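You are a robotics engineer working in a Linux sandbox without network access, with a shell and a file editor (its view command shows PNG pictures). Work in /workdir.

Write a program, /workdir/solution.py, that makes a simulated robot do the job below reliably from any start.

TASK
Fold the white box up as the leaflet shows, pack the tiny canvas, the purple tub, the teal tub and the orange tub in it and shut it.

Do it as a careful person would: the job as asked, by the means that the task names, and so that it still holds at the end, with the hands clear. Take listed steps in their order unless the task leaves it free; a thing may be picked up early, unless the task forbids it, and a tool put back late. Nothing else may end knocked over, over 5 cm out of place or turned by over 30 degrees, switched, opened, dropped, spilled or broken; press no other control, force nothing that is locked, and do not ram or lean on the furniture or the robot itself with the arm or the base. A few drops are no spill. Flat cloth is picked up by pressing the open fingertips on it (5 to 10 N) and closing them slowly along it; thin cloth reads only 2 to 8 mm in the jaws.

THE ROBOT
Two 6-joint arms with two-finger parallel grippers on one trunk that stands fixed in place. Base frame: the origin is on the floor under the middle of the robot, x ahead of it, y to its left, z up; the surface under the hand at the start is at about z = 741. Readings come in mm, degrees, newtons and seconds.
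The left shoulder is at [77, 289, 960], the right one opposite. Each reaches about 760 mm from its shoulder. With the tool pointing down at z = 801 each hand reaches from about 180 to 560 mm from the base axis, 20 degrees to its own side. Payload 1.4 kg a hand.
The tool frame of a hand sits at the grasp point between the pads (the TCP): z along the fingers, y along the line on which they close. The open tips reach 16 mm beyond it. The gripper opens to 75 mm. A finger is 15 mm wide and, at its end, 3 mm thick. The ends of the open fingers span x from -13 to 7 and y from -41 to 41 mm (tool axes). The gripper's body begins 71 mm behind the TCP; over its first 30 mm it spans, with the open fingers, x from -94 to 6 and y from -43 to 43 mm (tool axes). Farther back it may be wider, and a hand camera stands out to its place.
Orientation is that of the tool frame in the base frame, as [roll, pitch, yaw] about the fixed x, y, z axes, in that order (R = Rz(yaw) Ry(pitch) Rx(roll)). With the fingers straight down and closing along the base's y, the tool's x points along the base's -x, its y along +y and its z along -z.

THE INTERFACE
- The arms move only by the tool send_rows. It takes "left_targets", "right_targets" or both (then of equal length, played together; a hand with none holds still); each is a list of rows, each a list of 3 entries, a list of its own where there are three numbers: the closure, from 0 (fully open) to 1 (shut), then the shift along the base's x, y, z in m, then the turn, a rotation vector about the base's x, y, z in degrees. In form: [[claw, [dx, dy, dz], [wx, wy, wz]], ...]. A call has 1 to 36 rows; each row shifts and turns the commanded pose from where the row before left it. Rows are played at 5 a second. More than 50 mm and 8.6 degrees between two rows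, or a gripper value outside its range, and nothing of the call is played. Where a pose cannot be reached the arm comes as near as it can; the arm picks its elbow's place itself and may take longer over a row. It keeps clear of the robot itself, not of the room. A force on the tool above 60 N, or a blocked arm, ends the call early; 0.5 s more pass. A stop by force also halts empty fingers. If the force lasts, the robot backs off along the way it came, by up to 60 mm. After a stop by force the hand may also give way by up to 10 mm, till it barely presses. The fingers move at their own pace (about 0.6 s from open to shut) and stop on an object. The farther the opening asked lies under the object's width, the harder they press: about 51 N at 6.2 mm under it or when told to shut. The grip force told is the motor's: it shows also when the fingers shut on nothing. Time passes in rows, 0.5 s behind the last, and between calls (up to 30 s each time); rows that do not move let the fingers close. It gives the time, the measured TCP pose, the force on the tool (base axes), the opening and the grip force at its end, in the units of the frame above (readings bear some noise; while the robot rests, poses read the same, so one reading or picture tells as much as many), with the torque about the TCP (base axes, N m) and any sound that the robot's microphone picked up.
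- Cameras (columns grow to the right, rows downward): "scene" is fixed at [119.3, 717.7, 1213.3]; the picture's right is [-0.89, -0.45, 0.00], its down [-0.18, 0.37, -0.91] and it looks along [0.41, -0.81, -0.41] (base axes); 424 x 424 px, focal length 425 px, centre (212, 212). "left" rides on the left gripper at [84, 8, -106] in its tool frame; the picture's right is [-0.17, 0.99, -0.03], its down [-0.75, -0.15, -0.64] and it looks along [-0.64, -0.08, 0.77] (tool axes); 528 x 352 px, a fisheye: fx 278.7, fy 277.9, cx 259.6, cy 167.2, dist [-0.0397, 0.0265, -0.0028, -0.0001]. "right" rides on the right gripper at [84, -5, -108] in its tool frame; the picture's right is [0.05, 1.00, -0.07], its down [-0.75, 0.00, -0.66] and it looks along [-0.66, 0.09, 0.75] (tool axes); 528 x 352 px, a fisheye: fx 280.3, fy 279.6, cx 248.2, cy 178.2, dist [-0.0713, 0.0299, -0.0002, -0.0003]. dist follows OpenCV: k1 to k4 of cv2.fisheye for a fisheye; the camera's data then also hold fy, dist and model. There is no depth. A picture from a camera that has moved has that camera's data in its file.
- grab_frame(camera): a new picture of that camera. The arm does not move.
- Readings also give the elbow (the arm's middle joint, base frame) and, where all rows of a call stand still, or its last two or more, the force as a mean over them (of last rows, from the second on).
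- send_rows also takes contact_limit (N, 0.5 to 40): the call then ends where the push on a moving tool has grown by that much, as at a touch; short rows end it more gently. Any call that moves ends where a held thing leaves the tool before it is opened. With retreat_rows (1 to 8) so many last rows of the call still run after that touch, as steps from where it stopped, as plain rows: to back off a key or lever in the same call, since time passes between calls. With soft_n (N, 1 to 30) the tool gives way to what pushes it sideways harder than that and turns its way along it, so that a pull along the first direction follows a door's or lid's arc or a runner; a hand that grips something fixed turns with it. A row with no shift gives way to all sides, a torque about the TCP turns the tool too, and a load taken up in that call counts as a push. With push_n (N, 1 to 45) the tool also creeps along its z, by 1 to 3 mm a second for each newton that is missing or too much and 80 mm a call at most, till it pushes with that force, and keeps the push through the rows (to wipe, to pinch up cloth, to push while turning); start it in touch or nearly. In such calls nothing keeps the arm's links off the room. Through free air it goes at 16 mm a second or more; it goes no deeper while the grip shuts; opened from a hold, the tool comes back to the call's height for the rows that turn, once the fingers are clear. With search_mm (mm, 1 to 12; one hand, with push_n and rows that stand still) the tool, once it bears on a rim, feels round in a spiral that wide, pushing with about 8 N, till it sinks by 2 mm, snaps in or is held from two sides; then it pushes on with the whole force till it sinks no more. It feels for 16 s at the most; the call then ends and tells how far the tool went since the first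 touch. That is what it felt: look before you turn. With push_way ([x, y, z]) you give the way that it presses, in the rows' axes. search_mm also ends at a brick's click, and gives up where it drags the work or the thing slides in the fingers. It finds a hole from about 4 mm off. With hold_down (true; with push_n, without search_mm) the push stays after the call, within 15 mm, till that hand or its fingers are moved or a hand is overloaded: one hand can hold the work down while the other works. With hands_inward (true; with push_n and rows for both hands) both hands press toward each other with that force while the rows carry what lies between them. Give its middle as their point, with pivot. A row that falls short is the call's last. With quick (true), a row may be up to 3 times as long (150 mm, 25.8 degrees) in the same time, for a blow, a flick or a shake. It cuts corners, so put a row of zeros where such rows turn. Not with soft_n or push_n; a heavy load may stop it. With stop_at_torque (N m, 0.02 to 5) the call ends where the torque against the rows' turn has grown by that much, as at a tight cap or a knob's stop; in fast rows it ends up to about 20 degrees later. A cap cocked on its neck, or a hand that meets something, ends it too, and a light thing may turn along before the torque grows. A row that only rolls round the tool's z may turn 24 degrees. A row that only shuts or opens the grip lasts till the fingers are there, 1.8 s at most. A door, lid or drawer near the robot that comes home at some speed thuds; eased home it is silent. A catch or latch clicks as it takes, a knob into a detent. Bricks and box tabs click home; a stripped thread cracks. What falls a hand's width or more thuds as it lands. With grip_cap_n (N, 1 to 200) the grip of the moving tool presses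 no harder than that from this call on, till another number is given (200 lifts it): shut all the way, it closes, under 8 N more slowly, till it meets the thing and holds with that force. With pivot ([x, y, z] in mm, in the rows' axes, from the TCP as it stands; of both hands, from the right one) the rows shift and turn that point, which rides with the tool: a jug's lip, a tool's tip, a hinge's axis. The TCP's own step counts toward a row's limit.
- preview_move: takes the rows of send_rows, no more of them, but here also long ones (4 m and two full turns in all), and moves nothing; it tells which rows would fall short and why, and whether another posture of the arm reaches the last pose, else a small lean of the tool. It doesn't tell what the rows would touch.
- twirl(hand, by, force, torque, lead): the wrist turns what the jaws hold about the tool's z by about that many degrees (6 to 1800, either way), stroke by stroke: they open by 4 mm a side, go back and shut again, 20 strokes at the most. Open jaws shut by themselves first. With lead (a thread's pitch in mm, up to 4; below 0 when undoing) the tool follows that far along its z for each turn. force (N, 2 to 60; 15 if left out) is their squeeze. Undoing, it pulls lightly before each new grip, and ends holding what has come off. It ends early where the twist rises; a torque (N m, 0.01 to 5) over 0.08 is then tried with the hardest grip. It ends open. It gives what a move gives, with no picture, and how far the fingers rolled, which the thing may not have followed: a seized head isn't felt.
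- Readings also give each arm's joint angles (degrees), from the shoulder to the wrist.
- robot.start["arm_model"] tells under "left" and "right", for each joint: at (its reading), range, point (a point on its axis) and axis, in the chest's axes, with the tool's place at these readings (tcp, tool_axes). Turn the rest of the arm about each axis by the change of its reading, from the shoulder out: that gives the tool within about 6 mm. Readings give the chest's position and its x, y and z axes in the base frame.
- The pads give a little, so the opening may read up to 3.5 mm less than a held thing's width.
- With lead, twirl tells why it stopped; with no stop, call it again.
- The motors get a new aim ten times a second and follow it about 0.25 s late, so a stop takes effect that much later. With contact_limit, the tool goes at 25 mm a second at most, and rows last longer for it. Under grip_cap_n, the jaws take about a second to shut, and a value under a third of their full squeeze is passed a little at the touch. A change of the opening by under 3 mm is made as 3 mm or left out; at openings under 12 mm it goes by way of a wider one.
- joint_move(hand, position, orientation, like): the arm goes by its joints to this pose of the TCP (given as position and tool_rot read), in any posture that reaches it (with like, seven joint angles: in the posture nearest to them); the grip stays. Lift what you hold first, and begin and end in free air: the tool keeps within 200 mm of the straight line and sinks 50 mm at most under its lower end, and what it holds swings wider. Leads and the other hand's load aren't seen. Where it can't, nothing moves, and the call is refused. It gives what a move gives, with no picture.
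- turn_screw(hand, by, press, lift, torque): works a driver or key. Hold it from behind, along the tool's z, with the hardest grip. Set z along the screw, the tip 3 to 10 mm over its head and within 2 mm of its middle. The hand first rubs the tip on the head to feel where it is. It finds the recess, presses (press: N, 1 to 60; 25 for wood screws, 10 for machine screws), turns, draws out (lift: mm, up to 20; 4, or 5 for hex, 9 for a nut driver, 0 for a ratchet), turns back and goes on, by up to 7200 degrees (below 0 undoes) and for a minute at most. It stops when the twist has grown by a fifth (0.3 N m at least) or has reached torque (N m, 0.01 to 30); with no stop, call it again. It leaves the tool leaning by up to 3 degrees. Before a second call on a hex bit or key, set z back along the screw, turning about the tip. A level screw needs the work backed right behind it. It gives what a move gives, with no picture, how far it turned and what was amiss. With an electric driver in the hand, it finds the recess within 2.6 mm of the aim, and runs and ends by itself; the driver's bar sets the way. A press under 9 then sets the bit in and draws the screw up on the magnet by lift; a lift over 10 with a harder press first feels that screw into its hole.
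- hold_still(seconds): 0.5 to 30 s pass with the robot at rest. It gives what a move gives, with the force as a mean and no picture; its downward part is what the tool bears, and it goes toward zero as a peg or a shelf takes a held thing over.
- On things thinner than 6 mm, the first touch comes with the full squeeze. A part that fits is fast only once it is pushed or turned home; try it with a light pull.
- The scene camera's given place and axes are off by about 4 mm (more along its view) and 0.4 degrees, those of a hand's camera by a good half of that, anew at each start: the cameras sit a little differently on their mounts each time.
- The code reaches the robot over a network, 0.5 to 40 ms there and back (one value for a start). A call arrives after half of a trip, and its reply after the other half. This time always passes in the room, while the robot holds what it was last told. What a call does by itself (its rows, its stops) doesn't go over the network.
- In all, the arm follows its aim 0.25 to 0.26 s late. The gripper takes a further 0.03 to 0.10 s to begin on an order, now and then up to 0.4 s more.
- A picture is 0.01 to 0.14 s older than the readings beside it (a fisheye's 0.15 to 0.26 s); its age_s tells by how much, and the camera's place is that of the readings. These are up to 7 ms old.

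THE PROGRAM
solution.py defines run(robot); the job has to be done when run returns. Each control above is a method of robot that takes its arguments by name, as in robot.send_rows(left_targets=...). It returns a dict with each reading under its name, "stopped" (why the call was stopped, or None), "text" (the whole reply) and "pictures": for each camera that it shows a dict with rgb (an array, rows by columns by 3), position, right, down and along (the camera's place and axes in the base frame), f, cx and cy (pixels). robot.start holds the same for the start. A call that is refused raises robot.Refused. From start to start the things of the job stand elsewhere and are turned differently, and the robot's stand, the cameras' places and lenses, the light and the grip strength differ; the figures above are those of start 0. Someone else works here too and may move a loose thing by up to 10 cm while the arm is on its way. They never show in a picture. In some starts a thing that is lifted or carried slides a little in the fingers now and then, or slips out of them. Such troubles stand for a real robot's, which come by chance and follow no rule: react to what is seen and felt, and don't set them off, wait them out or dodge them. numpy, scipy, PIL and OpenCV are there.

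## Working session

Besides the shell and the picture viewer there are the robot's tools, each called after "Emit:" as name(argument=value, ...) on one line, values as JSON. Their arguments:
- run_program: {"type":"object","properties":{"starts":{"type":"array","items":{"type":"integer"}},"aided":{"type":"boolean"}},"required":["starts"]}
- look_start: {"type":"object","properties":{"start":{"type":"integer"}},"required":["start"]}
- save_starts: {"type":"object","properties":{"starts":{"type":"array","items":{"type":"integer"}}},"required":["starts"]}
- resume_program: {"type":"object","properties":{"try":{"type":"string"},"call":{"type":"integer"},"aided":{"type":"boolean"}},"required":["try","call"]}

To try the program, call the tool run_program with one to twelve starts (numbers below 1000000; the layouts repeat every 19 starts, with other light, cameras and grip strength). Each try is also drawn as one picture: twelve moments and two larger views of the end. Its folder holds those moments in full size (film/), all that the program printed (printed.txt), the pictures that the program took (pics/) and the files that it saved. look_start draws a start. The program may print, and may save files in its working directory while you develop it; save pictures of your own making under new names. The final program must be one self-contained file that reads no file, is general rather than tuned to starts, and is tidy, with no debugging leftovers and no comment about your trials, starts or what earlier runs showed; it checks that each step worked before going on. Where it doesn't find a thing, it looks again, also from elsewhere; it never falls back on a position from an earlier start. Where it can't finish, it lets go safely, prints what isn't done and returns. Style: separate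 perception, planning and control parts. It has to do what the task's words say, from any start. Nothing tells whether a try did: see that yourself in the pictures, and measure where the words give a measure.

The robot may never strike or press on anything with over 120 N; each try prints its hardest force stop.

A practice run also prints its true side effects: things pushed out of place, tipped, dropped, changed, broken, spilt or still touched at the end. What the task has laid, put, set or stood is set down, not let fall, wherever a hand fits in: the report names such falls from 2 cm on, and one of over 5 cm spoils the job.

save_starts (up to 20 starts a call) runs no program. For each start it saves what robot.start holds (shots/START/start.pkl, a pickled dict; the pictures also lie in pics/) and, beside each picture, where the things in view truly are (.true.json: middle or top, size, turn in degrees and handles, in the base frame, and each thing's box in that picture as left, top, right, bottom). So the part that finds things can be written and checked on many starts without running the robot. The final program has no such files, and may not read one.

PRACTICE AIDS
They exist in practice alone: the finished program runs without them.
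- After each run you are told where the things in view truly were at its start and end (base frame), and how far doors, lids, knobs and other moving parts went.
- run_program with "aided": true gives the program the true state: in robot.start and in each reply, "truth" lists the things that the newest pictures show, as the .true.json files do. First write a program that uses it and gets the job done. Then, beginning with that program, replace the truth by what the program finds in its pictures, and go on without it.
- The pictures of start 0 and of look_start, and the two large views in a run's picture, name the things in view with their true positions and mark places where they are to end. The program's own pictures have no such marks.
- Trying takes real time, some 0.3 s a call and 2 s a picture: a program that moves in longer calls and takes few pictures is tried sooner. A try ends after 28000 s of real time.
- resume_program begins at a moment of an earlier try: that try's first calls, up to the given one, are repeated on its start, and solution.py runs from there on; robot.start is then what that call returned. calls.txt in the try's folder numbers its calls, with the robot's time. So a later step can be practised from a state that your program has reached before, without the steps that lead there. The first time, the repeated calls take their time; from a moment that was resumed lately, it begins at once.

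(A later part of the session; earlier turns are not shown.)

View /workdir/v/contents.png

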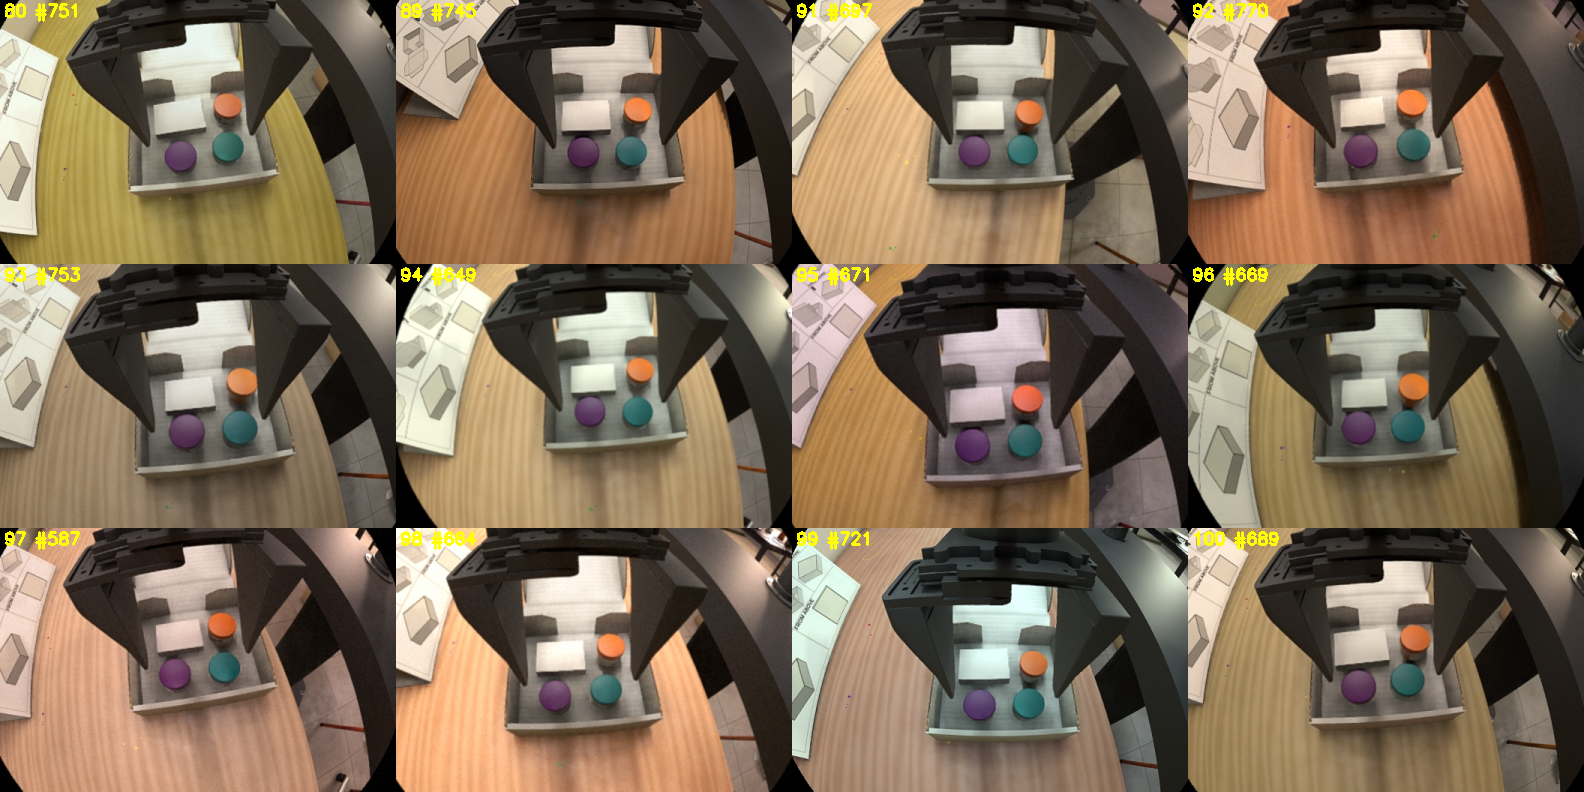

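View /workdir/v/ends.png

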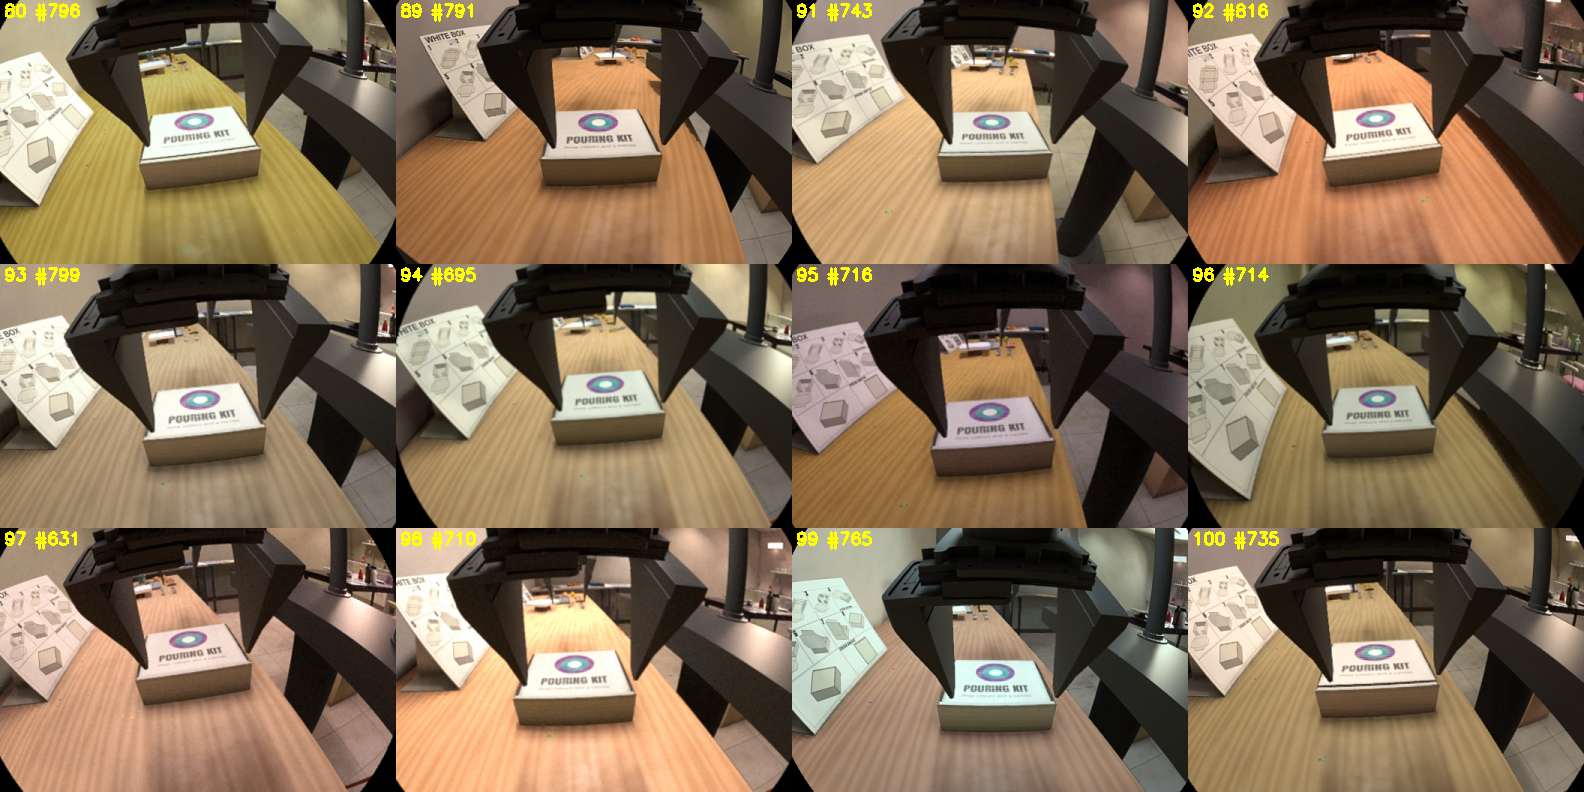

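```bash
cd /workdir && cmp solution.py v/solution_092.py && cmp solution.py runs/092_start100/solution.py && echo "identical to the tested file"; sed -n 1,32p solution.py; echo ...; grep -nE "open\(|pickle|truth|imwrite|TODO|debug|start [0-9]|trial|earlier run|print\(" solution.py; grep -n "^# ===" solution.py; rm -rf __pycache__; head -3 runs/092_start93/calls.txt; awk '{print NF}' runs/092_start93/calls.txt | sort -n | uniq -c; cat runs/092_start93/printed.txt
```

```text
identical to the tested file
"""Folds the white mailer box as its leaflet shows, packs three tubs and a canvas into it and shuts it.

The parts, in order: models (arm, box), control, perception, planning, the job's steps.
Lengths are in mm, angles in degrees, forces in N.
"""
import re
from collections import namedtuple
from contextlib import suppress
from copy import copy
from itertools import dropwhile, product

import cv2
import numpy as np
from scipy import ndimage
from scipy.optimize import least_squares
from scipy.spatial import ConvexHull
from scipy.spatial.transform import Rotation

HANDS = ('left', 'right')
OTHER = {'left': 'right', 'right': 'left'}
Pose = namedtuple('Pose', 'p R gap')


class Trouble(Exception):
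    """A step could not be done."""


# ======================================================================================== geometry

def vec(*values):
    return np.array(values, float)

...
771:def footprint(box):
819:        shape = footprint(Box((*middle, z), yaw))[5:206, 80:281]
947:        self.level, under = blank.origin[2], footprint(blank)
1189:        leaflet = distance_to(table.taken)[footprint(box)].min() if table.taken.any() else 100
1271:        swept = np.any([footprint(part_way(world.box, work, part)) for part in np.linspace(0, 1, 9)], 0)
2215:                print(f'{title(step)}: {trouble}')
2230:        print('Not done:', ', '.join(map(title, steps)))
2232:        print('The box is folded, packed and shut.')
28:# ======================================================================================== geometry
101:# ======================================================================================= arm model
263:# ======================================================================================= box model
419:# ========================================================================================= control
541:# ============================================================================= perception: cameras
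608:# ================================================================================= perception: box
835:# ========================================================================= perception: calibration
926:# ==================================================================== perception: table and things
1047:# ======================================================================================== planning
1161:# ==================================================================== planning: places and carrying
1291:# ================================================================================ planning: folding
1482:# ========================================================================================= the job
1 0.1 s grab_frame
2 0.1 s grab_frame
3 0.1 s grab_frame
    766 4
The box is folded, packed and shut.
```

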